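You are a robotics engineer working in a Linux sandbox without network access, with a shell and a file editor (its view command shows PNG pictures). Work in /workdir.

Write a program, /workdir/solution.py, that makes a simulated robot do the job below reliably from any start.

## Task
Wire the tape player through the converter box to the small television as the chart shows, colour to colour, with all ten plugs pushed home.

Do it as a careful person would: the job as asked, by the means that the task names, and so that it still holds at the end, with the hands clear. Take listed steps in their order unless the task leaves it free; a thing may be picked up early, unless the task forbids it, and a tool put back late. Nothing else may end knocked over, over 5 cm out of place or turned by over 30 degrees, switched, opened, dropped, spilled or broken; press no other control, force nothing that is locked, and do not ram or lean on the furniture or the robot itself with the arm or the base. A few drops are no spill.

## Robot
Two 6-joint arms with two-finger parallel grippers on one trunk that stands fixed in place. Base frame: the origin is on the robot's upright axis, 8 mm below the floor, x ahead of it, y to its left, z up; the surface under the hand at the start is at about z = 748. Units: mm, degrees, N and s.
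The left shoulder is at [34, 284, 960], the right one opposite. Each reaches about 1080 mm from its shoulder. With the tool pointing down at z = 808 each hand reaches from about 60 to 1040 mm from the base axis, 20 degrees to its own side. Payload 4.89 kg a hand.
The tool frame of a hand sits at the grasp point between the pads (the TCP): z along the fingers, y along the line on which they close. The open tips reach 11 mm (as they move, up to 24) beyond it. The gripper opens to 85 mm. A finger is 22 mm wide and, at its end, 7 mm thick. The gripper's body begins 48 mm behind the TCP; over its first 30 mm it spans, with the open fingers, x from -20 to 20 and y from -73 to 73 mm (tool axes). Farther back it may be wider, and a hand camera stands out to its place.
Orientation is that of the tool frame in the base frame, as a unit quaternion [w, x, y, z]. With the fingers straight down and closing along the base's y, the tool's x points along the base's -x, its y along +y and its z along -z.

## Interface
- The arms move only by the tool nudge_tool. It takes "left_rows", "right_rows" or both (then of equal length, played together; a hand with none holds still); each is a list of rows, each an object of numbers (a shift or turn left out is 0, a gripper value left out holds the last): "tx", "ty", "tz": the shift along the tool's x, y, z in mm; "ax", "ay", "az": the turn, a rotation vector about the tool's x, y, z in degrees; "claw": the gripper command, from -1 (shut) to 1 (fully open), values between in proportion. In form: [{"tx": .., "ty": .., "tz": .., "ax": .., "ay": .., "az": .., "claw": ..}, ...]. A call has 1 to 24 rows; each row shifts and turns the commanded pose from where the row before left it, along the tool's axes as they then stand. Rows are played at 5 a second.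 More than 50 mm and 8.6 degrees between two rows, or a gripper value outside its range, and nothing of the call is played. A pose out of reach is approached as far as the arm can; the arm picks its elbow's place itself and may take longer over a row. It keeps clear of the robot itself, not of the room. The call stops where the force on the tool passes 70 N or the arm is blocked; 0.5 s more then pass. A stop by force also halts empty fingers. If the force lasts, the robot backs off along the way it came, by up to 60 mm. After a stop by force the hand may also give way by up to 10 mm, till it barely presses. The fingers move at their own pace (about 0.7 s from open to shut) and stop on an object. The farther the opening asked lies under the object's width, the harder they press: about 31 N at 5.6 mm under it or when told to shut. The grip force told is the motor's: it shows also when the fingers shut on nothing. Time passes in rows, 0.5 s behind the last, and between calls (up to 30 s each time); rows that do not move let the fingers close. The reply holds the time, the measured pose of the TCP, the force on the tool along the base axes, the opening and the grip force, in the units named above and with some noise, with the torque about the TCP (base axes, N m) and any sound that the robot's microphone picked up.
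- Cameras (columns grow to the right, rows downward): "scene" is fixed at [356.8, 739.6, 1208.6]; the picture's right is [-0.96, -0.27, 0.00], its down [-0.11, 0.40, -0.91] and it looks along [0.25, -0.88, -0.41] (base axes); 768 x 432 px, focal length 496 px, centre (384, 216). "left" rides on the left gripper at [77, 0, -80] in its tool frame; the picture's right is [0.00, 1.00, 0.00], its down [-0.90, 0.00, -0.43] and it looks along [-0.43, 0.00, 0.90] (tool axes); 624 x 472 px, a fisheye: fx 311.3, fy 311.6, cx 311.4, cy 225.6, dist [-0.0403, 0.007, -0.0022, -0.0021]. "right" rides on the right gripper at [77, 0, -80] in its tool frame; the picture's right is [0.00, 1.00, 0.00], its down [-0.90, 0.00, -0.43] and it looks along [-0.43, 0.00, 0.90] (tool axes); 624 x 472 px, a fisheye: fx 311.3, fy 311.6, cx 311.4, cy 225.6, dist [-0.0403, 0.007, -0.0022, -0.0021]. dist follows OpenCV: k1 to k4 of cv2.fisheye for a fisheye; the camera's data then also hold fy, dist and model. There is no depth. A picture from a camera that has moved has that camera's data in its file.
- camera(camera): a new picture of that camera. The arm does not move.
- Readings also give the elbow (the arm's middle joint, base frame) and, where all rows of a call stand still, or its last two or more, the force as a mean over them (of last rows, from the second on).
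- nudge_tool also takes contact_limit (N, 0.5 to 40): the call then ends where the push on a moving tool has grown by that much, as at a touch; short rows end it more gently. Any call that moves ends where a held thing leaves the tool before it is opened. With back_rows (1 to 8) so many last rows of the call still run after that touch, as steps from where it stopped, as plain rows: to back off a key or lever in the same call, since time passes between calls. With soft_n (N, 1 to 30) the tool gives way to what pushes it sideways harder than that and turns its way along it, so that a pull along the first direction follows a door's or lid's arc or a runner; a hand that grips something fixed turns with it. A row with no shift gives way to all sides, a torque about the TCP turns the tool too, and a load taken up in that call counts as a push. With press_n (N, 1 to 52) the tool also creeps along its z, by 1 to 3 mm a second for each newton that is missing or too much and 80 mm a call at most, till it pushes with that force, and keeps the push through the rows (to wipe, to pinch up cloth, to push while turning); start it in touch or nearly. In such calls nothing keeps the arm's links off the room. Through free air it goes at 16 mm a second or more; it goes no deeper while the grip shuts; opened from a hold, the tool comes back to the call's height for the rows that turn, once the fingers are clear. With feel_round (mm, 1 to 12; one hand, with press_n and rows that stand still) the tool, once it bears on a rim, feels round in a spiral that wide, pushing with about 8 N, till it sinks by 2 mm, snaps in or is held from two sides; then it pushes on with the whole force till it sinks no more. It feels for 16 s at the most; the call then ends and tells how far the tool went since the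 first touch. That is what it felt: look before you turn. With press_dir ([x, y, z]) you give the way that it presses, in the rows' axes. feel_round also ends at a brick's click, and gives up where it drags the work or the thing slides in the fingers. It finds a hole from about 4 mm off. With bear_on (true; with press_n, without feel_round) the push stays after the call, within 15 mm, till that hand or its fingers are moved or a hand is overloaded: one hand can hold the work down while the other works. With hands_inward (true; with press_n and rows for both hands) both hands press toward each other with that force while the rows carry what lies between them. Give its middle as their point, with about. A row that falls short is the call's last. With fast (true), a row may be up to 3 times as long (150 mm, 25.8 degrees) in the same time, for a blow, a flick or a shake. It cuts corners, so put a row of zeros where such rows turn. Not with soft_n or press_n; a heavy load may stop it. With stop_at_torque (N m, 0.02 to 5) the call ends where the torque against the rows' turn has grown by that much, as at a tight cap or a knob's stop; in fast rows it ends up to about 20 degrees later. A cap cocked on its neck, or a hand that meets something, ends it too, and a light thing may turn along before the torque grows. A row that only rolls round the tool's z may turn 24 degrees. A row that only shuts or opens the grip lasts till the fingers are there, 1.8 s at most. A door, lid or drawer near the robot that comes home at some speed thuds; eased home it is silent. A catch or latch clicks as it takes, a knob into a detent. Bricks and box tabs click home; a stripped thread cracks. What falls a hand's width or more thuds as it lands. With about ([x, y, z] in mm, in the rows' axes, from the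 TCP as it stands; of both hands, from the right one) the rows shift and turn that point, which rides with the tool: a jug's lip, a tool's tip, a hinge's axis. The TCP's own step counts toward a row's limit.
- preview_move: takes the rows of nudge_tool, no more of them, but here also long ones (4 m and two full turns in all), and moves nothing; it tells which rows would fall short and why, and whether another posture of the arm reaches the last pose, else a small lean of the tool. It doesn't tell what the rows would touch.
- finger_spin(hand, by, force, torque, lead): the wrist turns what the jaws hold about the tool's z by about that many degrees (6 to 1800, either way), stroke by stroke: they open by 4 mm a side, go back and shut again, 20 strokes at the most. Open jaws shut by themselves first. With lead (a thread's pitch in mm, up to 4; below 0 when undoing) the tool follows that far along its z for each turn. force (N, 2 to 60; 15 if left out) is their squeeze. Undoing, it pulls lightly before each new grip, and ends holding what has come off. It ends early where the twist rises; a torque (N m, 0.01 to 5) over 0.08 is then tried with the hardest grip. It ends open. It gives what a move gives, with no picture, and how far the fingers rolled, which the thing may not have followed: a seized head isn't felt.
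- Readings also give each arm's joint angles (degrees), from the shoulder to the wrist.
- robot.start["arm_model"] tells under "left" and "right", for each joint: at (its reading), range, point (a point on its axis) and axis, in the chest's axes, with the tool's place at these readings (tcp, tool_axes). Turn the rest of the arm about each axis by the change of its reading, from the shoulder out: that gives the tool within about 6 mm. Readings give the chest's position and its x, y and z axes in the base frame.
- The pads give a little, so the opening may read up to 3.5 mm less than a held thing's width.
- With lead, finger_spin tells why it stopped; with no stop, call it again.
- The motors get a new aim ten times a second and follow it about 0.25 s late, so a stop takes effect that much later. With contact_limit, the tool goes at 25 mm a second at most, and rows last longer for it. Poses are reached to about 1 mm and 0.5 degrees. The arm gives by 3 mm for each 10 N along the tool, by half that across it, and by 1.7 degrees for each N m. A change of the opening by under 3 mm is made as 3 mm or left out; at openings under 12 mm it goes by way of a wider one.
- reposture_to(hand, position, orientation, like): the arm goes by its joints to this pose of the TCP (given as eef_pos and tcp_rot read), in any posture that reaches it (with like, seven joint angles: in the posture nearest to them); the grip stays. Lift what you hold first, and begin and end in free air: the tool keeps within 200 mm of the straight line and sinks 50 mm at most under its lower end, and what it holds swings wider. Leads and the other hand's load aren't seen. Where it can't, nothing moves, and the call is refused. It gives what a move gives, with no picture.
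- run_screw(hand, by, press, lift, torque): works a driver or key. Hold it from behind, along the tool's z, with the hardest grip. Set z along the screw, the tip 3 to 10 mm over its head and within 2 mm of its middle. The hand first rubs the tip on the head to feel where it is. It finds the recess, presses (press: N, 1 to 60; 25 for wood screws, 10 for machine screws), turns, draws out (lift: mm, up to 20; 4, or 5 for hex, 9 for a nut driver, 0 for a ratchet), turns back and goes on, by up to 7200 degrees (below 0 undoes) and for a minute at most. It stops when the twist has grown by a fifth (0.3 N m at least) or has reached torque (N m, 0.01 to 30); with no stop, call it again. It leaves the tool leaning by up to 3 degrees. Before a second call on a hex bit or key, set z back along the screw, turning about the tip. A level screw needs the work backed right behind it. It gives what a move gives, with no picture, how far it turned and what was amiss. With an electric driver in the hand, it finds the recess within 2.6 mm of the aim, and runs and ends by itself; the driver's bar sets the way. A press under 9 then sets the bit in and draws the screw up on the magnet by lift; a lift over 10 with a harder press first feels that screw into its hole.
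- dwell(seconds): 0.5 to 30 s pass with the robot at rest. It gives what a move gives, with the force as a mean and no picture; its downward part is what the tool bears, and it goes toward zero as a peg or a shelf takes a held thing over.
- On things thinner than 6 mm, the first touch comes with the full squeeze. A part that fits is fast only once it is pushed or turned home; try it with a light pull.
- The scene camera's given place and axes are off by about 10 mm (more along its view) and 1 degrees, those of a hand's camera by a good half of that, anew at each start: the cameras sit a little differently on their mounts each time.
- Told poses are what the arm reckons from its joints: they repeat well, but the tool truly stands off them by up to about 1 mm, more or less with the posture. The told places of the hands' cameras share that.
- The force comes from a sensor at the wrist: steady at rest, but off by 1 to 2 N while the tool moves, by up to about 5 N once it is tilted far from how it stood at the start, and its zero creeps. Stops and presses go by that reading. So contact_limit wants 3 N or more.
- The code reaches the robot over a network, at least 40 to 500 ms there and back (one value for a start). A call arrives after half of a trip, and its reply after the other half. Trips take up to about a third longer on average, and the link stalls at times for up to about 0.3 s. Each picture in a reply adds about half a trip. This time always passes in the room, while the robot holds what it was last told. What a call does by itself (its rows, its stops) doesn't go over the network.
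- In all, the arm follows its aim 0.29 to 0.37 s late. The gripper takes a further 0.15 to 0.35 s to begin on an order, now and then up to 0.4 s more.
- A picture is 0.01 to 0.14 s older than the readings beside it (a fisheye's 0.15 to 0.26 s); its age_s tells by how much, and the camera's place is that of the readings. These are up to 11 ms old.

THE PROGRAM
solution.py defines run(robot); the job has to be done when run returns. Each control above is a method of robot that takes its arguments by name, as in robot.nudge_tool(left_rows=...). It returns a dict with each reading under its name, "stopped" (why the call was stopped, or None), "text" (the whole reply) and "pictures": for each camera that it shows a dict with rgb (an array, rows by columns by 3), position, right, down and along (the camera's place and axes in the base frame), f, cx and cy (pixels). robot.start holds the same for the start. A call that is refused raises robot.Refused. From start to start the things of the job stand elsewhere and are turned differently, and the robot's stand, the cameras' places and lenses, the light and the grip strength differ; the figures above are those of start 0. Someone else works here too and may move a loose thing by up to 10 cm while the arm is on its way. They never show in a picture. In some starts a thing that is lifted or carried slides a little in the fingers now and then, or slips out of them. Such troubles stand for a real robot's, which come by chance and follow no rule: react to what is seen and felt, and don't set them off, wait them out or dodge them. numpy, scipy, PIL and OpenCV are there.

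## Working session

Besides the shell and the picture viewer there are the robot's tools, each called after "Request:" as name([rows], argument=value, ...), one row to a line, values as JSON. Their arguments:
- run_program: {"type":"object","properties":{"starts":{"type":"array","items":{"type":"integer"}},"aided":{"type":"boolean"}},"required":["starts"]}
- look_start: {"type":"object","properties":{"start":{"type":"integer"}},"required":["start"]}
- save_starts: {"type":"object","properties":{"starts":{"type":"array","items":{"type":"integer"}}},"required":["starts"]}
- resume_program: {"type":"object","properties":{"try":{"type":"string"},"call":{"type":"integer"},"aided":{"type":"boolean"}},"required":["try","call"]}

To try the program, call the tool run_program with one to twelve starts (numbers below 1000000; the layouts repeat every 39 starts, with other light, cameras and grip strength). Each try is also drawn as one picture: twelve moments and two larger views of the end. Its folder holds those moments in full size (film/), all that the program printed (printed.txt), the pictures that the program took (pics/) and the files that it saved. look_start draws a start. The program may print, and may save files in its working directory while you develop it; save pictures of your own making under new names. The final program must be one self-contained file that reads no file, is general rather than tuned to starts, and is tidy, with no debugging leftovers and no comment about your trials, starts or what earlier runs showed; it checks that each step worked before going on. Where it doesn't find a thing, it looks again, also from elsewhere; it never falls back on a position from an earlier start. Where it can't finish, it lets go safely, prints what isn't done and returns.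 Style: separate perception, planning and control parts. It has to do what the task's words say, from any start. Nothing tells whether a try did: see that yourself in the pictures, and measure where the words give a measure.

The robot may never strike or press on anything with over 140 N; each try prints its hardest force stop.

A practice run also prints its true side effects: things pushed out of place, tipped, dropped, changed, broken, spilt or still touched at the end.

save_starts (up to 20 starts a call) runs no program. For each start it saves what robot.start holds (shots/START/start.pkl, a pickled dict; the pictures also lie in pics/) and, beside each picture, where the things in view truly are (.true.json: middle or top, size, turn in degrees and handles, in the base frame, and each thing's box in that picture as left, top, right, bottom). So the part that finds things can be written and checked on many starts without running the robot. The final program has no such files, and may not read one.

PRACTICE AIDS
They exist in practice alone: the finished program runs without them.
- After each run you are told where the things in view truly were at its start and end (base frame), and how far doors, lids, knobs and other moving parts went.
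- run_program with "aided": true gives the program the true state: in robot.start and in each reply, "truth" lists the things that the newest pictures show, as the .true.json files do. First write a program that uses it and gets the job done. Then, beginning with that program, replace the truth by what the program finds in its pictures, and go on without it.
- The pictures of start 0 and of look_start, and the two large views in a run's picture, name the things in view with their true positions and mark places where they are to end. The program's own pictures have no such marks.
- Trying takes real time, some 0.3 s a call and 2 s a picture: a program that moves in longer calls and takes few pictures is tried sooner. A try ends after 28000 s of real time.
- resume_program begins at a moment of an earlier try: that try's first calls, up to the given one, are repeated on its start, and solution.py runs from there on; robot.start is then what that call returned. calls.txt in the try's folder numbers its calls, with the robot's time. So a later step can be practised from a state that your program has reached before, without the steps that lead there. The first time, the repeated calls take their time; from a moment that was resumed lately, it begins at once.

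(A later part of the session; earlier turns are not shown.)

View /workdir/runs/021_start140/hook.png

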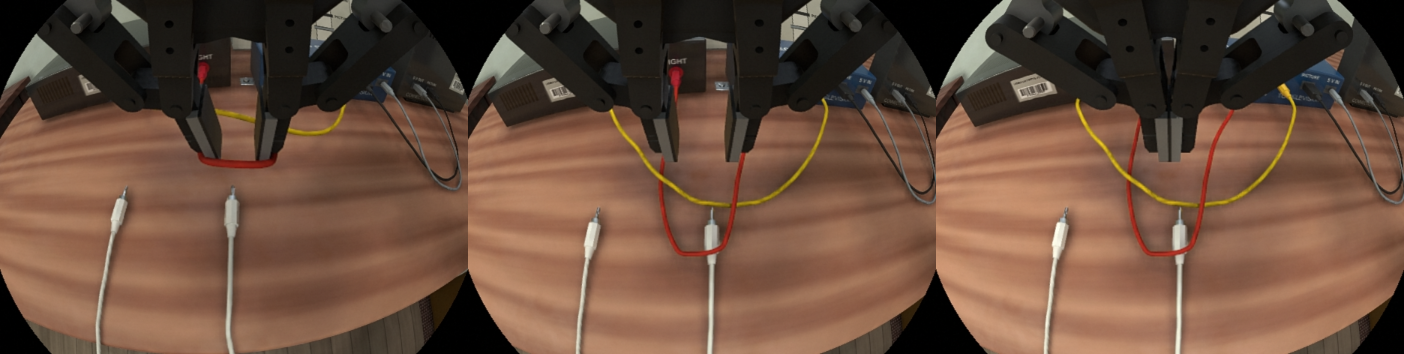

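```bash
cd /workdir; wc -l src/*.py; cat src/g_control.py
```

```text
  130 src/a_geometry.py
  142 src/b_things.py
   85 src/c_view.py
  189 src/d_devices.py
  275 src/e_leads.py
  339 src/f_planning.py
  262 src/g_control.py
  324 src/h_job.py
 1746 total
# ====================================================================== control


class Trouble(Exception):
    """A step didn't work."""


def rows_along(start, way, step, swing=8.0):
    rows = []
    for goal in way:
        spin = twist(start, goal)
        count = int(np.ceil(max(distance(start, goal) / step, np.linalg.norm(spin) / swing, 1e-6)))
        for i in range(count):
            shift = (goal.p - start.p) / count @ start.R @ turn(spin * i / count)
            rows.append(dict(zip(("tx", "ty", "tz", "ax", "ay", "az"), map(float, (*shift, *spin / count)))))
        start = goal
    return rows


class Arm:
    """One arm with its gripper and camera."""

    def __init__(self, robot, hand, desk):
        self.robot, self.hand, self.desk = robot, hand, desk
        self.reply = robot.start
        self.aim = self.tool        # the pose that the arm was last told to take
        self.mount = np.zeros(6)
        self.dazzled = False        # whether its camera overexposes the table
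        self.snaps = 0              # how many plugs have been heard going home

    @property
    def tool(self):
        w, x, y, z = self.reply[self.hand + "_tcp_rot"]
        return Pose(np.array(self.reply[self.hand + "_eef_pos"], float), Rotation.from_quat([x, y, z, w]).as_matrix())

    @property
    def force(self):
        return np.array(self.reply.get(self.hand + "_mean force", self.reply[self.hand + "_wrist_force"]))

    @property
    def opening(self):
        return self.reply[self.hand + "_grip_width"]

    def holds(self, width):
        return abs(self.opening - width) < 2

    def reaches(self, *way):
        reply = self.robot.preview_move(**{self.hand + "_rows": rows_along(self.aim, way, 300, 45)})
        return not any("fall short" in name for name in reply)

    def attempt(self, *way, opening=None, step=40.0, rest=0, **options):
        """Moves through these poses, then stands for rest rows. Returns why it was stopped, if it was."""
        rows = rows_along(self.aim, way, step) + [{"tx": 0.0} for _ in range(rest)]
        if opening is not None:
            rows[0]["claw"] = 2 * opening / FULL_OPENING - 1
        for first in range(0, len(rows), 24):
            self.reply = self.robot.nudge_tool(**{self.hand + "_rows": rows[first:first + 24]}, **options)
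            self.snaps += "snap" in str(self.reply.get("heard"))
            if self.reply["stopped"]:
                break
        self.aim = (self.aim, *way)[-1]
        dev_moved(self)  #D
        astray = max(distance(self.aim, self.tool) / 3, np.linalg.norm(twist(self.aim, self.tool)) / 1.2)
        astray -= np.linalg.norm(self.force) / 6
        pressing = "press_n" in options
        stopped = self.reply["stopped"] or (astray > 10 and not pressing and f"the {self.hand} arm doesn't get there")
        if stopped or pressing or (rest and astray > 1):
            self.aim = self.tool
        return stopped

    def move(self, *way, **options):
        stopped = self.attempt(*way, **options)
        if stopped:
            raise Trouble(stopped)

    def travel(self, goal, **options):
        self.move(*route(self.desk, self.aim, goal, max(self.opening, options.get("opening", 0))), **options)

    def place(self, goal, **options):
        """Moves to goal and makes up for what the arm falls short by."""
        self.move(goal, rest=1, **options)
        for tolerance in (0.3, 0.4, 1.0):
            if distance(goal, self.tool) > tolerance:
                self.move(goal.shifted(self.aim.p - self.tool.p), rest=1, **options)
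        if distance(goal, self.tool) > 3:
            raise Trouble(f"the {self.hand} arm doesn't get to its place")

    def grip(self, opening):
        self.attempt(opening=opening, rest=2)

    def park(self):
        if np.linalg.norm(self.aim.p - PARKED[self.hand].p) > 20:
            self.travel(PARKED[self.hand])

    def look(self):
        picture = self.robot.camera(camera=self.hand)["pictures"][self.hand]
        axes = Rotation.from_matrix(np.transpose([picture["right"], picture["down"], picture["along"]]))
        told = Pose(np.array(picture["position"], float), axes.as_matrix())
        return View(np.ascontiguousarray(picture["rgb"]), told, told.moved(*self.mount), self.tool, self.opening,
                    np.array([picture["f"], picture["fy"]]), np.array([picture["cx"], picture["cy"]]),
                    np.array(picture["dist"]))

    def look_from(self, tool):
        self.travel(feasible(self.hand, self.desk, tool), opening=FULL_OPENING, rest=2)
        return self.look()

    def tints_from(self, tools):
        return [tints_of(self.look_from(tool), self.desk) for tool in tools]


def take(arm, grasp, width):
    """Comes down around a thing and grips it."""
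    above = drawn_back(grasp.tool, 60)
    arm.travel(above, opening=grasp.opening if grasp.entry is None else 0, rest=2)
    arm.look()  #D
    if grasp.entry is None:
        arm.place(drawn_back(grasp.tool, 20), step=15)
    else:
        over = drawn_back(grasp.tool, 16)
        arm.move(above.shifted(grasp.entry))
        arm.move(over.shifted(grasp.entry), over, contact_limit=8)
        arm.grip(grasp.opening)
    down = grasp.tool.shifted(arm.aim.p - arm.tool.p)
    if arm.attempt(down, contact_limit=8) and grasp.tool.local(arm.tool.p)[2] < -1.2:
        note('landed first', grasp.tool.local(arm.tool.p))  #D
        arm.grip(width + 5)     # takes a finger off a cord that lies beside the thing
        arm.attempt(down, contact_limit=6)
    note('landed', grasp.tool.local(arm.tool.p))  #D
    if grasp.tool.local(arm.tool.p)[2] < -4:
        raise Trouble("the fingers came down on something")
    arm.grip(0)
    arm.look()  #D
    note('gripped', arm.opening, grasp.tool.local(arm.tool.p))  #D
    if not arm.holds(width):
        raise Trouble(f"the fingers shut to {arm.opening:.0f} mm instead of {width:.0f} mm")


def first_in_reach(arm, grasps):
    return next((g for g in grasps[:60:6] if arm.reaches(drawn_back(g.tool, 60), g.tool)), None)


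def let_go(arm):
    """Opens the fingers a little and draws them up from between the leads."""
    if arm.opening < 30:
        arm.grip(min(arm.opening + 14, 33))
    if arm.tool.p[2] < arm.desk.table + 110:
        arm.attempt(drawn_back(arm.aim, arm.desk.table + 120 - arm.aim.p[2]), step=20)


def lead_gently(arm, *way):
    """Moves through these poses unless a lead in the fingers is held back. Returns whether it got there."""
    calm = arm.force
    for goal in way:
        stops = 0
        while arm.attempt(goal, contact_limit=7, rest=2 * (goal is way[-1])):
            stops += 1
            if stops > 2 or np.linalg.norm(arm.force - calm) > 5:
                return False
    return True


def carry(arm, held, *way):
    if not lead_gently(arm, *way):
        raise Trouble("the lead is held back")
    if not arm.holds(held.kind.width):
        raise Trouble("the plug has slipped out of the fingers")


class Push:
    """A push of a plug at its socket. touch is the tool's pose with the plug's tip at the socket's mouth."""

    def __init__(self, arm, touch, mouth, kind):
        self.arm, self.touch, self.mouth, self.kind = arm, touch, mouth, kind
        self.inward, self.calm, self.snaps = mouth.R[:, 0], arm.force, arm.snaps
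        self.trace = []     # depth and force after each step

    @property
    def depth(self):
        return (self.arm.tool.p - self.touch.p) @ self.inward

    @property
    def force(self):
        return (self.calm - self.arm.force) @ self.inward

    @property
    def stalled(self):
        return self.force > 13 and any(self.depth - d < 1 and self.force - f > 7 for d, f in self.trace)

    def advance(self):
        """A small step inward. A plug jams under a load from the side, so the tool gives way to such a load."""
        side = self.arm.force - self.calm + self.force * self.inward
        ahead = 0.3 if np.linalg.norm(side) > 3 else 2.5 if self.force < 8 else 1.4
        aside = 0.25 * side * ramp(np.linalg.norm(side), 0.5, 1.5)
        self.arm.attempt(self.arm.aim.shifted(ahead * self.inward + aside))
        self.trace.append((self.depth, self.force))
        dev_push(self, ahead)  #D

    def rock(self):
        """Rolls the plug to and fro about the socket's axis, to free a corner that has caught."""
        self.arm.attempt(*(self.mouth.moved(ax=roll) @ self.mouth.inv() @ self.arm.aim for roll in (4, 4, 0, -4, -4, 0)))
        dev_push(self, 0.0)  #D

    def outcome(self, limit):
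        if self.arm.snaps > self.snaps:
            return "home"
        if self.force > limit or len(self.trace) > 50:
            return "firm"
        if self.depth > self.kind.home + (3 if self.force > 5 else 9):
            return "yielding" if any(force > 4 for _, force in self.trace) else "missed"
        return None

    def ease_off(self, outcome):
        if outcome == "home":
            self.arm.attempt(self.arm.aim.shifted(2.5 * self.inward))
        self.arm.attempt(between(self.arm.aim, self.arm.tool, 0.8))
        return outcome

    def in_fingers(self):
        """Pushes a plug that the fingers hold.

        Returns "home", "rim" (it met something hard at the mouth), "stuck" (it did so farther in),
        "firm" (it met the force limit), "yielding" (the device or the grip gives way) or "missed".
        """
        outcome = None
        while not outcome:
            self.advance()
            if self.stalled:
                self.rock()
            outcome = self.outcome(36)
            if self.stalled and outcome != "home":
                outcome = "rim" if self.depth < 2.4 else outcome and "stuck"
        return self.ease_off(outcome)

    def from_behind(self):
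        """Pushes against the back of a plug's body, with the fingers shut around its cord."""
        self.arm.grip(0)
        while not self.outcome(50):
            self.advance()
        return self.ease_off(self.outcome(50))


@contextmanager
def bearing_down(arm, tools):
    """Keeps a device in place with the first of these poses that the arm reaches, if there is one."""
    ways = ([tool.moved(z=-110).shifted(30 * UP), tool.shifted(15 * UP), tool.shifted(-16 * UP)] for tool in tools[:40])
    way = next((way for way in ways if arm.reaches(*way)), None)
    if way is None:
        note('no brace', len(tools))  #D
        yield
        return
    try:
        arm.move(*way[:2], opening=0, rest=1)
        if not arm.attempt(way[2], step=3, contact_limit=4):
            raise Trouble("the device isn't where it was seen")
        arm.attempt(rest=14, press_n=42, press_dir=list(-UP @ arm.aim.R), bear_on=True)
        note('braced', way[1].R[:, 2], arm.tool.p - way[1].p, arm.force)  #D
        yield
    finally:
        arm.attempt(arm.aim.shifted(50 * UP), step=10, rest=1)
        arm.attempt(way[0], PARKED[arm.hand], rest=1)
```

```bash
cd /workdir; cat src/f_planning.py
```

```text
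# ====================================================================== planning

CAMERA = np.array([77.0, 0.0, -80.0])       # in the tool's frame
SHOULDER = {"left": np.array([60.0, 420.0, 960.0]), "right": np.array([60.0, -420.0, 960.0])}
FULL_STRETCH = 806.0
PARKED = {"left": Pose(np.array([430.0, 500.0, 1060.0]), tool_axes(0, 0)),
          "right": Pose(np.array([430.0, -470.0, 1060.0]), tool_axes(0, 0))}
CARRY_HEIGHT = 72.0     # over the table: above the cords that leave the sockets


def arm_joints(hand, tool):
    """Where the elbow and the three joints of the wrist are with the tool here."""
    outer = tool.at([0, 0, -242]) - SHOULDER[hand]
    side = -134.0 if hand == "left" else 127.0
    bearing = yaw_of(outer) - np.degrees(np.arcsin(side / max(np.hypot(*outer[:2]), 150)))
    across = heading(bearing)[:, 1]
    middle = outer - 100 * unit(np.cross(tool.R[:, 2], across))
    inner = middle - side * across
    elbow = inner / 2 + np.sqrt(max(408 ** 2 - inner @ inner / 4, 0)) * unit(np.cross(inner, across))
    return SHOULDER[hand] + np.array([elbow, inner, middle, outer])


def spare_reach(hand, tool):
    """How much farther the arm could stretch with the tool here."""
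    return FULL_STRETCH - np.linalg.norm(arm_joints(hand, tool)[1] - SHOULDER[hand])


def spare_turn(tool):
    """How much farther the wrist could turn a tool that points down."""
    return 130 - abs(yaw_of(-tool.R[:, 0]))


def arm_balls(hand, tool):
    """Centres and radii of balls that enclose the forearm and the wrist."""
    elbow, inner, middle, _ = arm_joints(hand, tool)
    return np.c_[np.r_[np.linspace(elbow, inner, 8), [middle]], [45] * 7 + [62] * 2]


def hand_balls(tool, opening):
    """Centres and radii of balls that enclose the gripper, its camera and the wrist."""
    half = opening / 2
    balls = [(0, 0, -92, 45), (0, 0, -140, 45), (0, 0, -190, 48), (0, 0, -242, 65), (83, 0, -93, 27)]
    for side in (-1, 1):
        balls += [(0, side * (half + 2), 14, 12), (0, side * (half + 7), -8, 15),
                  (0, side * (half / 2 + 25), -35, 22), (0, side * 45, -62, 24)]
    balls = np.array(balls, float)
    return np.c_[tool.at(balls[:, :3]), balls[:, 3]]


def free_room(desk, balls):
    return np.min(desk.room(balls[:, :3]) - balls[:, 3])


def gap_between(balls, others):
    return np.min(np.linalg.norm(balls[:, None, :3] - others[:, :3], axis=-1) - balls[:, 3:] - others[:, 3])


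def clearance(desk, tool, opening):
    """How far the hand stays from the devices, and its camera from the table."""
    return min(free_room(desk, hand_balls(tool, opening)), tool.at(CAMERA)[2] - desk.table - 25)


def route(desk, start, goal, opening):
    """A way to goal that swings back toward the robot as far as the devices make it."""
    needed = min(clearance(desk, start, opening), clearance(desk, goal, opening), 12) - 1
    for back in range(0, 200, 25):
        way = [between(start, goal, share).shifted([-back, 0, 0]) for share in (0.2, 0.8) if back] + [goal]
        if all(clearance(desk, between(a, b, share), opening) >= needed
               for a, b in zip([start] + way, way) for share in np.linspace(0.1, 1, 10)):
            break
    return way


def feasible(hand, desk, tool):
    """A pose for looking near this one that the open hand can reach and that touches nothing."""
    for _ in range(60):
        if spare_reach(hand, tool) < 10:
            tool = tool.shifted(10 * unit((SHOULDER[hand] - tool.p) * (1, 1, 0)))
        elif clearance(desk, tool, FULL_OPENING) < 12:
            tool = tool.shifted([-6, 0, 2])
    return tool


def viewpoint(target, distance, yaw, tilt, roll=0.0):
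    """The tool's pose from which the camera sees a target clear of the fingers."""
    axes = tool_axes(yaw, tilt, roll)
    return Pose(target - axes @ (CAMERA + distance * turn([0, -20, 0])[:, 2]), axes)


def calibration_poses(desk):
    middle = desk.faces[CONVERTER].at([0, 85, 0])
    return [viewpoint(middle + (0, y, 0), *rest) for y, *rest in (
        (0, 230, 0, 10), (0, 230, 35, 25), (0, 210, 0, 40, 25), (-90, 170, 0, 40),
        (90, 170, 0, 40), (0, 210, 0, 40, -25), (0, 230, -35, 25))]


def socket_poses(mouth):
    return [viewpoint(mouth.p, 180, mouth.yaw, 38).moved(y=side) for side in (45, -45)]


def overview_poses(hand, desk, lead, attempt):
    """Poses over the table, from the lead's own sockets outward. Later attempts look from other places."""
    face = desk.faces[CONVERTER]
    x, y = ((-135, 0), (-135, 0), (-100, 60), (-170, -60))[attempt % 4]
    y += np.mean([face.local(desk.mouth(socket).p)[1] for socket in lead])
    tools = [Pose(face.at([x, y + side, 200]), tool_axes(face.yaw, 0)) for side in (0, -170, 170, -340, 340)]
    return [tool for tool in tools if distance(tool, PARKED[OTHER[hand]]) > 260]


def plug_poses(plug):
    """Poses from which the camera looks down on a plug from all sides."""
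    return [Pose(plug.pose.p + (x, y, 105), tool_axes(0, 0)) for x, y in ((60, 90), (90, 0), (60, -90), (-15, 0))]


def check_poses(mouth):
    """Poses from which the camera sees a plug in its socket against the table."""
    return [Pose(mouth.at([0, y, 130]), tool_axes(mouth.yaw, 0)) for y in (50, -50)]


def usual_tilt(socket):
    """The hand leans back farther at the television, to leave room for the hand that steadies it."""
    return 30.0 if socket.device is TELEVISION else 14.0


def tool_at(mouth, held, depth):
    """The tool's pose that puts the tip of the held plug this deep into a socket."""
    return mouth.moved(x=depth - held.kind.nose) @ held.pose.inv()


def seating_margin(hand, desk, mouth, held):
    """The reach or room that the hand has to spare when the plug that it holds is home."""
    tool = tool_at(mouth, held, held.kind.home)
    return min(spare_reach(hand, tool) - 6, clearance(desk, tool, held.kind.width) + 2)


def plan_pusher(hand, desk, socket, plug):
    """The tool's pose with the fingers' front corners against the back of the plug in a socket.

    At a loose device the hand leans out of the way of the hand that steadies it.
    """
    mouth = desk.mouth(socket).moved(ax=-20 * (socket.device is PLAYER))
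    back = plug.pose.at([-plug.kind.rear, 0, -0.5])
    leans = [mouth.R @ tool_axes(0, tilt) for tilt in ((30, 36, 42) if socket.device.loose else (14, 20, 26))]
    return max((Pose(back - axes @ (-FINGER_WIDTH / 2, 0, FINGER_TIP), axes) for axes in leans),
               key=lambda tool: min(spare_reach(hand, tool), 30))


def fingers_at(place, tilt, lowest):
    """The tool's pose with the finger tips around a level place and their lowest corner at this height."""
    axes = tool_axes(place.yaw, tilt)
    tips = place.raised_to(lowest + FINGER_WIDTH / 2 * abs(np.sin(np.radians(tilt)))).p
    return Pose(tips - FINGER_TIP * axes[:, 2], axes)


def as_held(plug, tool):
    """The plug in the tool's frame once the fingers have shut on it and lined it up."""
    pose = tool.inv() @ Pose(plug.pose.p, heading(plug.pose.yaw, plug.pose.pitch))
    return replace(plug, pose=Pose(pose.p * (1, 0, 1), pose.R))


@dataclass(frozen=True, eq=False)
class Grasp:
    tool: Pose
    opening: float
    snags: int                  # how much clutter the fingers would come down on or around
    cost: float
    entry: np.ndarray = None    # where beside the plug they come down, to sweep cords off it


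def snags(points, tool, opening):
    """Which points the fingers meet or enclose as they come down along their length."""
    q = tool.local(points)
    return ((abs(q[:, 0]) < FINGER_WIDTH / 2 + 1.5) & (q[:, 2] < FINGER_TIP)
            & (abs(q[:, 1]) < opening / 2 + FINGER_THICKNESS + 0.5))


def drawn_back(tool, rise):
    """The tool drawn back along its fingers until it is this much higher."""
    return tool.moved(z=rise / tool.R[2, 2])


def sweep_entry(desk, raised, tool):
    """The offset at which shut fingers get past raised cords best, and what they meet there."""
    offsets = [length * heading(yaw)[:, 0] for length in (12, 20, 30, 40) for yaw in range(0, 360, 30)]
    counts = [snags(raised, tool.shifted(offset), 8).sum() for offset in offsets]
    for i in np.argsort(counts, kind="stable"):
        if all(clearance(desk, drawn_back(tool, rise).shifted(offsets[i]), 0) > 0 for rise in (15, 35)):
            return offsets[i], counts[i]
    return None, len(raised)


def approaches(hand, desk, tool, width, clutter):
    """The ways in which the fingers can come down around a thing of this width."""
    room = min(clearance(desk, drawn_back(tool, rise), width + 8) for rise in (0, 20, 40))
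    if min(room, spare_reach(hand, tool), spare_turn(tool)) < 0:
        return
    clutter = clutter[np.linalg.norm(tool.local(clutter)[:, :2], axis=1) < 60]
    high = clutter[:, 2] > tool.at([FINGER_WIDTH / 2, 0, FINGER_TIP])[2] + 13
    for slack, shift in ((16, 0), (10, 0), (6, 0), (10, 3), (10, -3)):
        opening, at = width + slack, tool.moved(y=shift)
        entry, met = None, snags(clutter[high], at, opening).sum()
        if met > 3:
            entry, met = sweep_entry(desk, clutter[high], at)
        met += snags(clutter[~high], at, opening).sum()
        yield Grasp(at, opening, met, met - slack / 3 + abs(shift) + 8 * (entry is not None), entry)


def plan_grasp(hand, desk, plug, socket, clutter):
    """Grasps of a plug with which this hand can also push it into the socket, the best first."""
    options = []
    for extra, along, rise in itertools.product((0, -6, 6, -12, 12, 18), (-1, -5, 3), (1.0, 4.0)):
        tilt = np.clip(usual_tilt(socket) + plug.pose.pitch + extra, 0, 36)
        lowest = max(plug.pose.p[2] - PLUG_HEIGHT / 2 - 2, desk.table + rise)
        tool = fingers_at(plug.pose.levelled().moved(x=along), tilt, lowest)
        if seating_margin(hand, desk, desk.mouth(socket), as_held(plug, tool)) < 0:
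            continue
        overlap = plug.pose.p[2] + 4.5 * plug.kind.flat - lowest
        bearing = overlap / np.tan(np.radians(max(tilt - plug.pose.pitch, 8)))
        cost = abs(extra) / 2 + abs(along + 1) + 3 * rise + 2 * max(14 - bearing, 0)
        options += [replace(g, cost=g.cost + cost) for g in approaches(hand, desk, tool, plug.kind.width, clutter)]
    return sorted(options, key=lambda grasp: grasp.cost)


def plan_cord_grasp(hand, desk, cord, clutter):
    """Grasps of a cord near its plug, the best first."""
    options = []
    for i, flip, tilt in itertools.product(range(3, len(cord) - 2, 2), (0, 180), (3, 15, 27)):
        place = Pose(cord[i], heading(yaw_of(cord[i - 2] - cord[i + 2]) + flip))
        if abs(place.yaw) < 110:
            tool = fingers_at(place, tilt, max(place.p[2] - 8, desk.table))
            options += [replace(g, cost=g.cost + i + tilt / 4) for g in approaches(hand, desk, tool, CORD, clutter)]
    return sorted(options, key=lambda grasp: grasp.cost)


def plan_lift(desk, plug, tool, clutter):
    """The tool's way up to the carrying height. A nose under a cord is first drawn out from under it."""
    place = plug.pose.levelled()
    x, y, z = place.local(clutter).T
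    over = x[(abs(y) < plug.kind.width / 2 + 3) & (z > 0)]
    outs = {back: tool.shifted(back * (UP / 5 - place.R[:, 0])) for back in (0, 15, 30, 45)}
    back = min(outs, key=lambda back: np.sum((over + back > 8) & (over + back < plug.kind.nose + 8)) + back / 5
               - 10 * min(clearance(desk, outs[back], plug.kind.width), 0))
    lifted = drawn_back(outs[back], 25)
    note('lift back', back, len(over))  #D
    return [tool, outs[back], lifted, lifted.raised_to(tool.p[2] + desk.table + CARRY_HEIGHT - place.p[2])]


def loop_slack(desk, place):
    """How far each wired lead would be from taut if it ran around this place."""
    return np.array([LEAD_LENGTH - 70 - sum(distance(place, desk.mouth(s)) for s in lead)
                     for lead in LEADS if desk.filled.issuperset(lead)])


def plan_haul(hand, desk, plug, socket, tool, clutter):
    """Where a tool that holds the plug's cord should go for the plug to lie free and face its socket.

    The fingers stay within the loops of wired leads that may run around them; the plug leaves the others.
    """
    mouth, inside = desk.mouth(socket), loop_slack(desk, tool.moved(z=FINGER_TIP)) > 0
    anchors = [desk.mouth(s) for s in desk.filled if s.colour == plug.colour]

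    def cost(place):
        goal = place @ plug.pose.levelled().inv() @ tool
        crowd = np.all(abs(place.local(clutter)[:, :2]) < (30, 22), axis=1).sum()
        under = np.maximum(loop_slack(desk, place.moved(x=plug.kind.nose))[~inside] + 30, 0).sum()
        margins = (spare_reach(hand, goal) - 15, spare_turn(goal), clearance(desk, goal, CORD) - 15,
                   mouth.local(goal.p)[0] + 320, distance(place, plug.pose) - 35,
                   *loop_slack(desk, goal.moved(z=FINGER_TIP))[inside],
                   *(LEAD_LENGTH - 130 - distance(goal, anchor) for anchor in anchors))
        detour = distance(place, plug.pose) + distance(place, mouth) + abs(wrap(place.yaw - mouth.yaw))
        return (crowd + under) / 4 - 10 * np.minimum(margins, 0).sum() + detour / 10

    places = [mouth.moved(x, y, az=yaw).raised_to(plug.pose.p[2])
              for x, y, yaw in cloud(np.arange(-250, -99, 30), np.arange(-200, 201, 20), [-60, -30, 0, 30, 60])]
    return min(places, key=cost) @ plug.pose.levelled().inv() @ tool


def choose_hand(desks, plug, socket):
    """The hand that best reaches both the plug and the socket; a loose device's own side comes first."""
    def merit(hand):
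        grasps = plan_grasp(hand, desks[hand], plug, socket, np.zeros((0, 3)))
        at_plug = spare_reach(hand, fingers_at(plug.pose.levelled(), 10, desks[hand].table))
        if not grasps:
            return at_plug - 1000
        seated = tool_at(desks[hand].mouth(socket), as_held(plug, grasps[0].tool), 0)
        own_side = socket.device is (PLAYER if hand == "left" else TELEVISION)
        return min(at_plug, spare_reach(hand, seated)) + 500 * own_side

    return max(HANDS, key=merit)


def nearer_hand(desk, socket):
    if socket.device.loose:
        return "left" if socket.device is PLAYER else "right"
    return "left" if desk.mouth(socket).p[1] > 0 else "right"


def choose_end(desk, plugs, sockets):
    """Which plug of a lead goes into which socket next, or None if none of the plugs will do.

    The left plug takes the left socket, so that the cord doesn't cross itself. The end that
    moves away from the other goes first, so that the cord doesn't come to lie on the other plug.
    """
    def likely(plug, socket):
        return plug.score - distance(plug.pose, desk.mouth(socket)) / 3000

    pairs = [(a, b) for a, b in itertools.permutations(plugs, 2)
             if [a.kind, b.kind] == [s.kind for s in sockets] and min(a.score, b.score) > 0.7
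             and distance(a.pose, b.pose) < LEAD_LENGTH and (a.kind is not b.kind or a.pose.p[1] > b.pose.p[1])]
    if pairs:
        pair = max(pairs, key=lambda pair: sum(map(likely, pair, sockets)) - distance(*(p.pose for p in pair)) / 2000)
        end = max((0, 1), key=lambda i: (1 - 2 * i) * (desk.mouth(sockets[i]).p - pair[1 - i].pose.p)[1])
        return pair[end], sockets[end]
    singles = [(plug, socket) for plug in plugs for socket in sockets if plug.kind is socket.kind]
    return max(singles, key=lambda single: likely(*single), default=None)


def plan_brace(hand, desk, socket, other_tools):
    """Poses in which the shut fingers of this hand bear down on the socket's device, the best first."""
    device, face = socket.device, desk.faces[socket.device]
    others = np.vstack([np.r_[hand_balls(tool, 30), arm_balls(OTHER[hand], tool)] for tool in other_tools])
    side = 1 if hand == "left" else -1
    options = []
    for x, y, tilt, swing, spin in cloud([18, 30, 60], np.linspace(device.low[1] + 14, device.high[1] - 14, 14),
                                         [25, 40, 52, 62, 70], [-35, -26, -18, -10, 0], [-175, -140, -100]):
        spot = face.at([x, y, device.high[2]])
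        axes = tool_axes(yaw_of(spot - SHOULDER[hand]) + side * swing, tilt) @ turn([0, 0, side * spin])
        tool = Pose(spot + 9 * UP - FINGER_TIP * axes[:, 2], axes)
        spare = spare_reach(hand, tool)
        if spare < -10 or x > device.high[0] - 20:
            continue
        balls = np.r_[hand_balls(tool, 0), arm_balls(hand, tool)]
        gap = min(gap_between(balls, others), free_room(desk, balls[balls[:, 3] > 25]) + 5)
        if gap > 0:
            margins = min(gap, 50) + 2 * min(gap, 15) + 2 * min(spare, 20) + min(x, 30)
            options.append((abs(y - socket.y) + tilt / 3 - margins, tool))
    return [tool for _, tool in sorted(options, key=lambda option: option[0])]
```

```bash
cd /workdir; cat src/h_job.py
```

```text
# ====================================================================== the job

POKES = ((0, 0), (0, 1.5), (0, -1.5), (1.4, 0.7), (-1.4, 0.7), (1.4, -0.7), (-1.4, -0.7), (0, 3), (0, -3))


class Wiring:
    def __init__(self, robot):
        self.filled = set()     # the sockets that have a plug in them
        self.home = set()       # those of them whose plug is pushed home
        self.tried = []         # loose plugs, as they lay each time that a hand went for them
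        self.gripped = []       # those of them that it took by the body
        self.hauled = []        # and those that it took by the cord
        self.pressed = []       # sockets, once for each time that their plug was pushed again
        self.arms = {hand: Arm(robot, hand, Desk(filled=self.filled)) for hand in HANDS}

    def take_arm(self, hand):
        """This hand's arm, with the other one out of its way."""
        self.arms[OTHER[hand]].park()
        return self.arms[hand]

    # ------------------------------------------------------------------ finding things

    def survey(self):
        for arm in self.arms.values():
            arm.move(PARKED[arm.hand], opening=FULL_OPENING)
        self.measure_desk(self.take_arm("right"))
        self.find_device(self.arms["right"], TELEVISION, self.arms["right"].desk.faces[CONVERTER].moved(y=-350))
        self.measure_desk(self.take_arm("left"))

    def measure_desk(self, arm):
        for x, y in ((590, 30), (560, 200), (560, -140), (680, 30)):
            arm.move(Pose(np.array([x, y, 950.0]), tool_axes(0, 28)), rest=2)
            views = [arm.look()]
            faces = rough_faces(views[0])
            if CONVERTER in faces:
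                arm.desk.faces.update(faces)
                views += [arm.look_from(tool) for tool in calibration_poses(arm.desk)]
                arm.dazzled = any(glare_in(view.rgb).mean() > 0.25 for view in views)
                result = calibrate(views)
                if result:
                    arm.mount, desk = result
                    arm.desk = Desk(arm.desk.faces | desk.faces, desk.white, self.filled)
                    note('desk', arm.hand, arm.dazzled, arm.mount, arm.desk.faces[CONVERTER].p, arm.desk.faces[CONVERTER].yaw)  #D
                    return
        raise Trouble("the converter and the player weren't found")

    def find_device(self, arm, device, guess):
        for y in (0, -120, 120):
            near = guess.moved(y=y)
            view = arm.look_from(viewpoint(near.at([0, 20, 35]), 340, near.yaw, 45))
            quality, face = search_face(view, device, near, 125)
            note('find', device.name, round(quality, 2), face.p, round(face.yaw, 1))  #D
            if quality > 0.55:
                return self.record(device, face)
        raise Trouble(f"the {device.name} wasn't found")

    def record(self, device, face):
        for arm in self.arms.values():
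            arm.desk.faces[device] = face

    def find_mouth(self, arm, socket):
        """Measures where a socket's device stands now. Returns the socket's mouth, or None if it is hidden."""
        device = socket.device
        for again in (False, True):
            if again and device.loose:
                self.find_device(arm, device, arm.desk.faces[device])
            views = [arm.look_from(tool) for tool in socket_poses(arm.desk.mouth(socket))]
            quality, face = 1.0, arm.desk.faces[device]
            if device.loose:
                quality, face = refine_face(views, device, face)
            mouth = pinpoint(views, face.moved(y=socket.y), socket)
            note('mouth', round(quality, 2), mouth and arm.desk.mouth(socket).local(mouth.p), round(face.yaw - arm.desk.faces[device].yaw, 1))  #D
            if quality > 0.4 and (mouth or again or socket in self.filled):
                if device.loose:
                    self.record(device, face)
                return mouth
        raise Trouble(f"the {device.name} can't be made out")

    def find_plugs(self, lead, sockets, attempt):
        """Looks over the table until it has seen the loose plugs for these sockets of a lead."""
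        hands = HANDS if lead[0].device is PLAYER else HANDS[::-1]
        arm = self.take_arm(min(hands, key=lambda hand: self.arms[hand].dazzled))
        desk, plugs = arm.desk, []
        anchors = [desk.mouth(socket) for socket in lead if socket not in sockets]
        for tool in overview_poses(arm.hand, desk, lead, attempt):
            tints = arm.tints_from([tool])
            below = tints[0].view.pose.shifted([40, 0, 0]).raised_to(desk.table + PLUG_HEIGHT / 2).p
            seen = loose_plugs(tints, desk, lead[0].colour, {s.kind for s in sockets}, below, (220, 300))
            plugs = distinct(plugs + [replace(plug, score=plug.score - 0.04 * times_in(self.tried, plug)) for plug in seen
                                      if all(distance(plug.pose, anchor) < LEAD_LENGTH for anchor in anchors)])
            if sum(plug.score > 0.86 for plug in plugs) >= len(sockets):
                break
        note('overview', [dev_plug(p) for p in plugs])  #D
        return plugs

    def examine(self, arm, guess):
        """Looks at a plug from close by. Returns it (scored 0 if it is covered), its cord and the clutter."""
        tints = arm.tints_from(plug_poses(guess))
        found = loose_plugs(tints, arm.desk, guess.colour, [guess.kind], guess.pose.p, (70, 70), [guess])
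        note('close', [dev_plug(p) for p in found])  #D
        plug = max(found, key=lambda p: p.score - distance(p.pose, guess.pose) / 300, default=replace(guess, score=0))
        self.tried.append(plug)
        cord = trace_cord(tints, plug, arm.desk.table, 150)
        if not found and thin_length(tints, plug.colour, cord) < 60:
            raise Trouble("the plug isn't where it was seen")
        return plug, cord, clutter_around(tints, plug, cord, arm.desk.table)

    # ------------------------------------------------------------------ a loose plug

    def connect(self, lead, sockets, attempt):
        """Puts one more plug of a lead into its socket, or else moves it to where it can be gripped."""
        choice = choose_end(self.arms["left"].desk, self.find_plugs(lead, sockets, attempt), sockets)
        if choice is None:
            raise Trouble("no loose plug was found")
        plug, socket = choice
        arm = self.take_arm(choose_hand({hand: arm.desk for hand, arm in self.arms.items()}, plug, socket))
        note('=====', socket, arm.hand)  #D
        mouth = self.find_mouth(arm, socket) or arm.desk.mouth(socket)
        plug, cord, clutter = self.examine(arm, plug)
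        grasp = first_in_reach(arm, plan_grasp(arm.hand, arm.desk, plug, socket, clutter))
        dev_save('pick', plug=plug, cord=cord, clutter=clutter.astype(np.float32), grasp=grasp)  #D
        note('grasp', dev_grasp(grasp), 'cord', len(cord), 'tries', times_in(self.tried, plug))  #D
        patience = 40 + 15 * sum(other.colour == plug.colour for other in self.tried)
        patience += 200 * (times_in(self.hauled, plug) - times_in(self.gripped, plug))
        try:
            if grasp and plug.score and grasp.snags < patience:
                self.gripped.append(plug)
                take(arm, grasp, plug.kind.width)
                self.deliver(arm, as_held(plug, arm.tool), plan_lift(arm.desk, plug, arm.aim, clutter), socket, mouth)
            else:
                self.hauled.append(plug)
                self.haul(arm, plug, socket, cord, clutter)
        finally:
            let_go(arm)

    def haul(self, arm, plug, socket, cord, clutter):
        """Drags a plug by its cord to a free place."""
        grasp = first_in_reach(arm, plan_cord_grasp(arm.hand, arm.desk, cord, clutter))
        if grasp is None:
            raise Trouble("the lead can't be gripped where it lies")
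        goal = plan_haul(arm.hand, arm.desk, plug, socket, grasp.tool, clutter)
        note('HAUL', dev_grasp(grasp), plug.pose.local(grasp.tool.at([0, 0, 24])), 'by', goal.p - grasp.tool.p, twist(grasp.tool, goal))  #D
        take(arm, grasp, CORD)
        lifted = grasp.tool.shifted(10 * UP)
        lead_gently(arm, lifted, lifted.shifted(-20 * plug.pose.levelled().R[:, 0]), goal.shifted(10 * UP))
        lead_gently(arm, arm.aim.shifted(-7 * UP))
        arm.look()  #D

    def deliver(self, arm, held, lift, socket, mouth):
        """Lifts a gripped plug along a way and takes it into its socket. If that fails, it is laid back."""
        origin, *way = lift
        try:
            carry(arm, held, *way)
            for pokes in (POKES[:3], POKES):
                self.insert(arm, self.inspect(arm, held, mouth), socket, mouth, pokes)
                if socket in self.filled:
                    return
            raise Trouble("the plug doesn't find its socket")
        except Trouble:
            if socket not in self.filled and arm.opening > 2:
                lead_gently(arm, arm.aim.raised_to(way[-1].p[2]), *way[:0:-1], way[0].shifted(3 * UP))
                arm.attempt(arm.aim.raised_to(origin.p[2] + 2), contact_limit=5)
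            raise

    def inspect(self, arm, held, mouth):
        """Looks at how the plug sits between the fingers."""
        tints = []
        for x, y in ((-125, 8), (-110, -8)):
            tool = Pose(mouth.at([x, y, CARRY_HEIGHT - SOCKET_HEIGHT + FINGER_TIP]), tool_axes(mouth.yaw, 0))
            carry(arm, held, *route(arm.desk, arm.aim, tool, 50))
            tints.append(tints_of(arm.look(), arm.desk))
        seen = held_plug(tints, held)
        note('held', round(seen.score, 2), 'nose', (held.pose.local(seen.pose.at([held.kind.nose, 0, 0])) - [held.kind.nose, 0, 0]).round(1), dev_held(arm, held))  #D
        dev_save('held', held=held, seen=seen)  #D
        note('seat margin', seating_margin(arm.hand, arm.desk, mouth, seen))  #D
        if seen.score < 0.7 or seating_margin(arm.hand, arm.desk, mouth, seen) < -6:
            raise Trouble("the fingers don't hold the plug as they should")
        if cord_across(tints, seen):
            raise Trouble("another cord hangs on the plug")
        return seen

    def insert(self, arm, held, socket, mouth, pokes):
        """Tries the held plug at these offsets (y, z) from the socket's mouth until it goes in."""
        inward, ready = mouth.R[:, 0], tool_at(mouth, held, -20)
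        carry(arm, held, ready.shifted(20 * UP - 10 * inward), ready)
        with self.steadied(arm, socket, ready) if socket.device is TELEVISION else nullcontext():
            for y, z in pokes:
                touch = tool_at(mouth.moved(y=y, z=z), held, 0)
                arm.place(touch.shifted(-5 * inward), step=15)
                self.filled.add(socket)
                push = Push(arm, touch, mouth, held.kind)
                outcome = push.in_fingers()
                arm.look()  #D
                note('push', y, z, outcome, round(push.depth, 1), dev_held(arm, held))  #D
                if outcome == "home":
                    self.home.add(socket)
                if outcome in ("home", "firm", "yielding"):
                    return arm.grip(held.kind.width + 6)
                held = held.moved(x=max(-push.depth, 0))
                arm.move(touch.shifted((min(push.depth, 0) - 6) * inward), step=10)
                self.filled.remove(socket)
                if outcome != "rim":
                    break
            arm.move(ready, step=10)

    def steadied(self, arm, socket, tool):
        """Has the other hand hold the socket's device while this one pushes on from the given pose."""
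        helper = self.arms[OTHER[arm.hand]]
        stroke = [tool, tool.shifted(30 * arm.desk.mouth(socket).R[:, 0])]
        return bearing_down(helper, plan_brace(helper.hand, helper.desk, socket, stroke))

    # ------------------------------------------------------------------ a plug in its socket

    def confirm(self, socket):
        """Looks at a filled socket, and pushes its plug again if it isn't known and seen to be home."""
        arm = self.take_arm(nearer_hand(self.arms["left"].desk, socket))
        empty = self.find_mouth(arm, socket) is not None
        expected = arm.desk.plug_in(socket)
        seen = seated_plug(arm.tints_from(check_poses(arm.desk.mouth(socket))), expected)
        offset = expected.pose.local(seen.pose.p)
        present = seen.score > 0.6 and np.hypot(*offset[1:]) < 5
        looks_home = present and offset[0] > -2
        note('confirm', socket, 'empty', empty, round(seen.score, 2), offset.round(1), dev_plug(expected))  #D
        if socket in self.home and (looks_home or not (present or empty)):
            return
        self.home.discard(socket)
        if not present:
            self.filled.remove(socket)
            if not empty:
                self.pull_out(arm, socket)
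            raise Trouble(f"the {socket} has to be put in again")
        self.pressed.append(socket)
        if self.pressed.count(socket) % 3 == 0:
            self.pull_out(arm, socket)
            raise Trouble(f"the {socket} won't go home")
        if self.press_home(arm, socket, seen) != "home" and not looks_home:
            raise Trouble(f"the {socket} isn't home")
        self.home.add(socket)

    def press_home(self, arm, socket, plug):
        """Pushes against the back of a plug's body, where the fingers can't slide. Returns how that ended."""
        mouth, kind = arm.desk.mouth(socket), socket.kind
        inward = mouth.R[:, 0]
        against = plan_pusher(arm.hand, arm.desk, socket, plug)
        behind = against.shifted(-3 * inward)
        touch = against.shifted(-(mouth.local(plug.pose.p)[0] + kind.nose) * inward)
        try:
            arm.travel(drawn_back(behind, 40), opening=kind.width + 10, rest=2)
            arm.move(behind, contact_limit=8)
            arm.place(behind)
            with self.steadied(arm, socket, behind) if socket.device.loose else nullcontext():
                outcome = Push(arm, touch, mouth, kind).from_behind()
                arm.look()  #D
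                note('push behind', outcome, round((arm.tool.p - touch.p) @ inward, 1), arm.opening, dev_plug(arm.desk.plug_in(socket)))  #D
                arm.grip(kind.width + 6)
        finally:
            let_go(arm)
        return outcome

    def pull_out(self, arm, socket):
        """Draws a plug that sits badly in its socket back onto the table."""
        mouth = arm.desk.mouth(socket)
        tool = fingers_at(mouth.moved(x=-32), usual_tilt(socket), arm.desk.table + 18)
        drawn = tool.shifted(-30 * mouth.R[:, 0])
        try:
            arm.travel(drawn_back(tool, 60), opening=30, rest=2)
            arm.attempt(tool, contact_limit=8)
            arm.grip(0)
            arm.look()  #D
            note('PULL OUT', arm.opening)  #D
            with self.steadied(arm, socket, drawn) if socket.device is TELEVISION else nullcontext():
                arm.attempt(drawn.raised_to(arm.aim.p[2]), contact_limit=35)
                lead_gently(arm, arm.aim.shifted(-50 * mouth.R[:, 0] - 12 * UP))
        finally:
            let_go(arm)
        if socket.device.loose:
            self.find_device(arm, socket.device, arm.desk.faces[socket.device])

    # ------------------------------------------------------------------ all of them

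    def wire(self, lead):
        for attempt in range(10):
            sockets = [socket for socket in lead if socket not in self.home]
            begun = [socket for socket in sockets if socket in self.filled]
            with reported(f"{lead[0].colour} lead"):
                if begun:
                    self.confirm(begun[0])
                elif sockets:
                    self.connect(lead, sockets, attempt)

    def wire_all(self):
        for _ in range(2):
            for lead in LEADS:
                self.wire(lead)
            for socket in sorted(self.filled, key=lambda s: -self.arms["left"].desk.mouth(s).p[1]):
                with reported("Check"):
                    self.confirm(socket)
            if self.home.issuperset(SOCKETS):
                return


@contextmanager
def reported(step):
    """Prints what went wrong in a step and lets the job go on."""
    try:
        yield
    except Trouble as trouble:
        print(f"{step}: {trouble}")


def run(robot):
    wiring = Wiring(robot)
    dev_start(wiring)  #D
    try:
        wiring.survey()
        wiring.wire_all()
    except (Trouble, robot.Refused) as trouble:
        print(f"Stopped: {trouble}")
    for arm in wiring.arms.values():
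        with reported("Parking"):
            arm.park()
    dev_end(wiring)  #D
    missing = [str(socket) for socket in SOCKETS if socket not in wiring.home]
    print("Not done: " + ", ".join(missing) if missing else "All ten plugs are home.")
```

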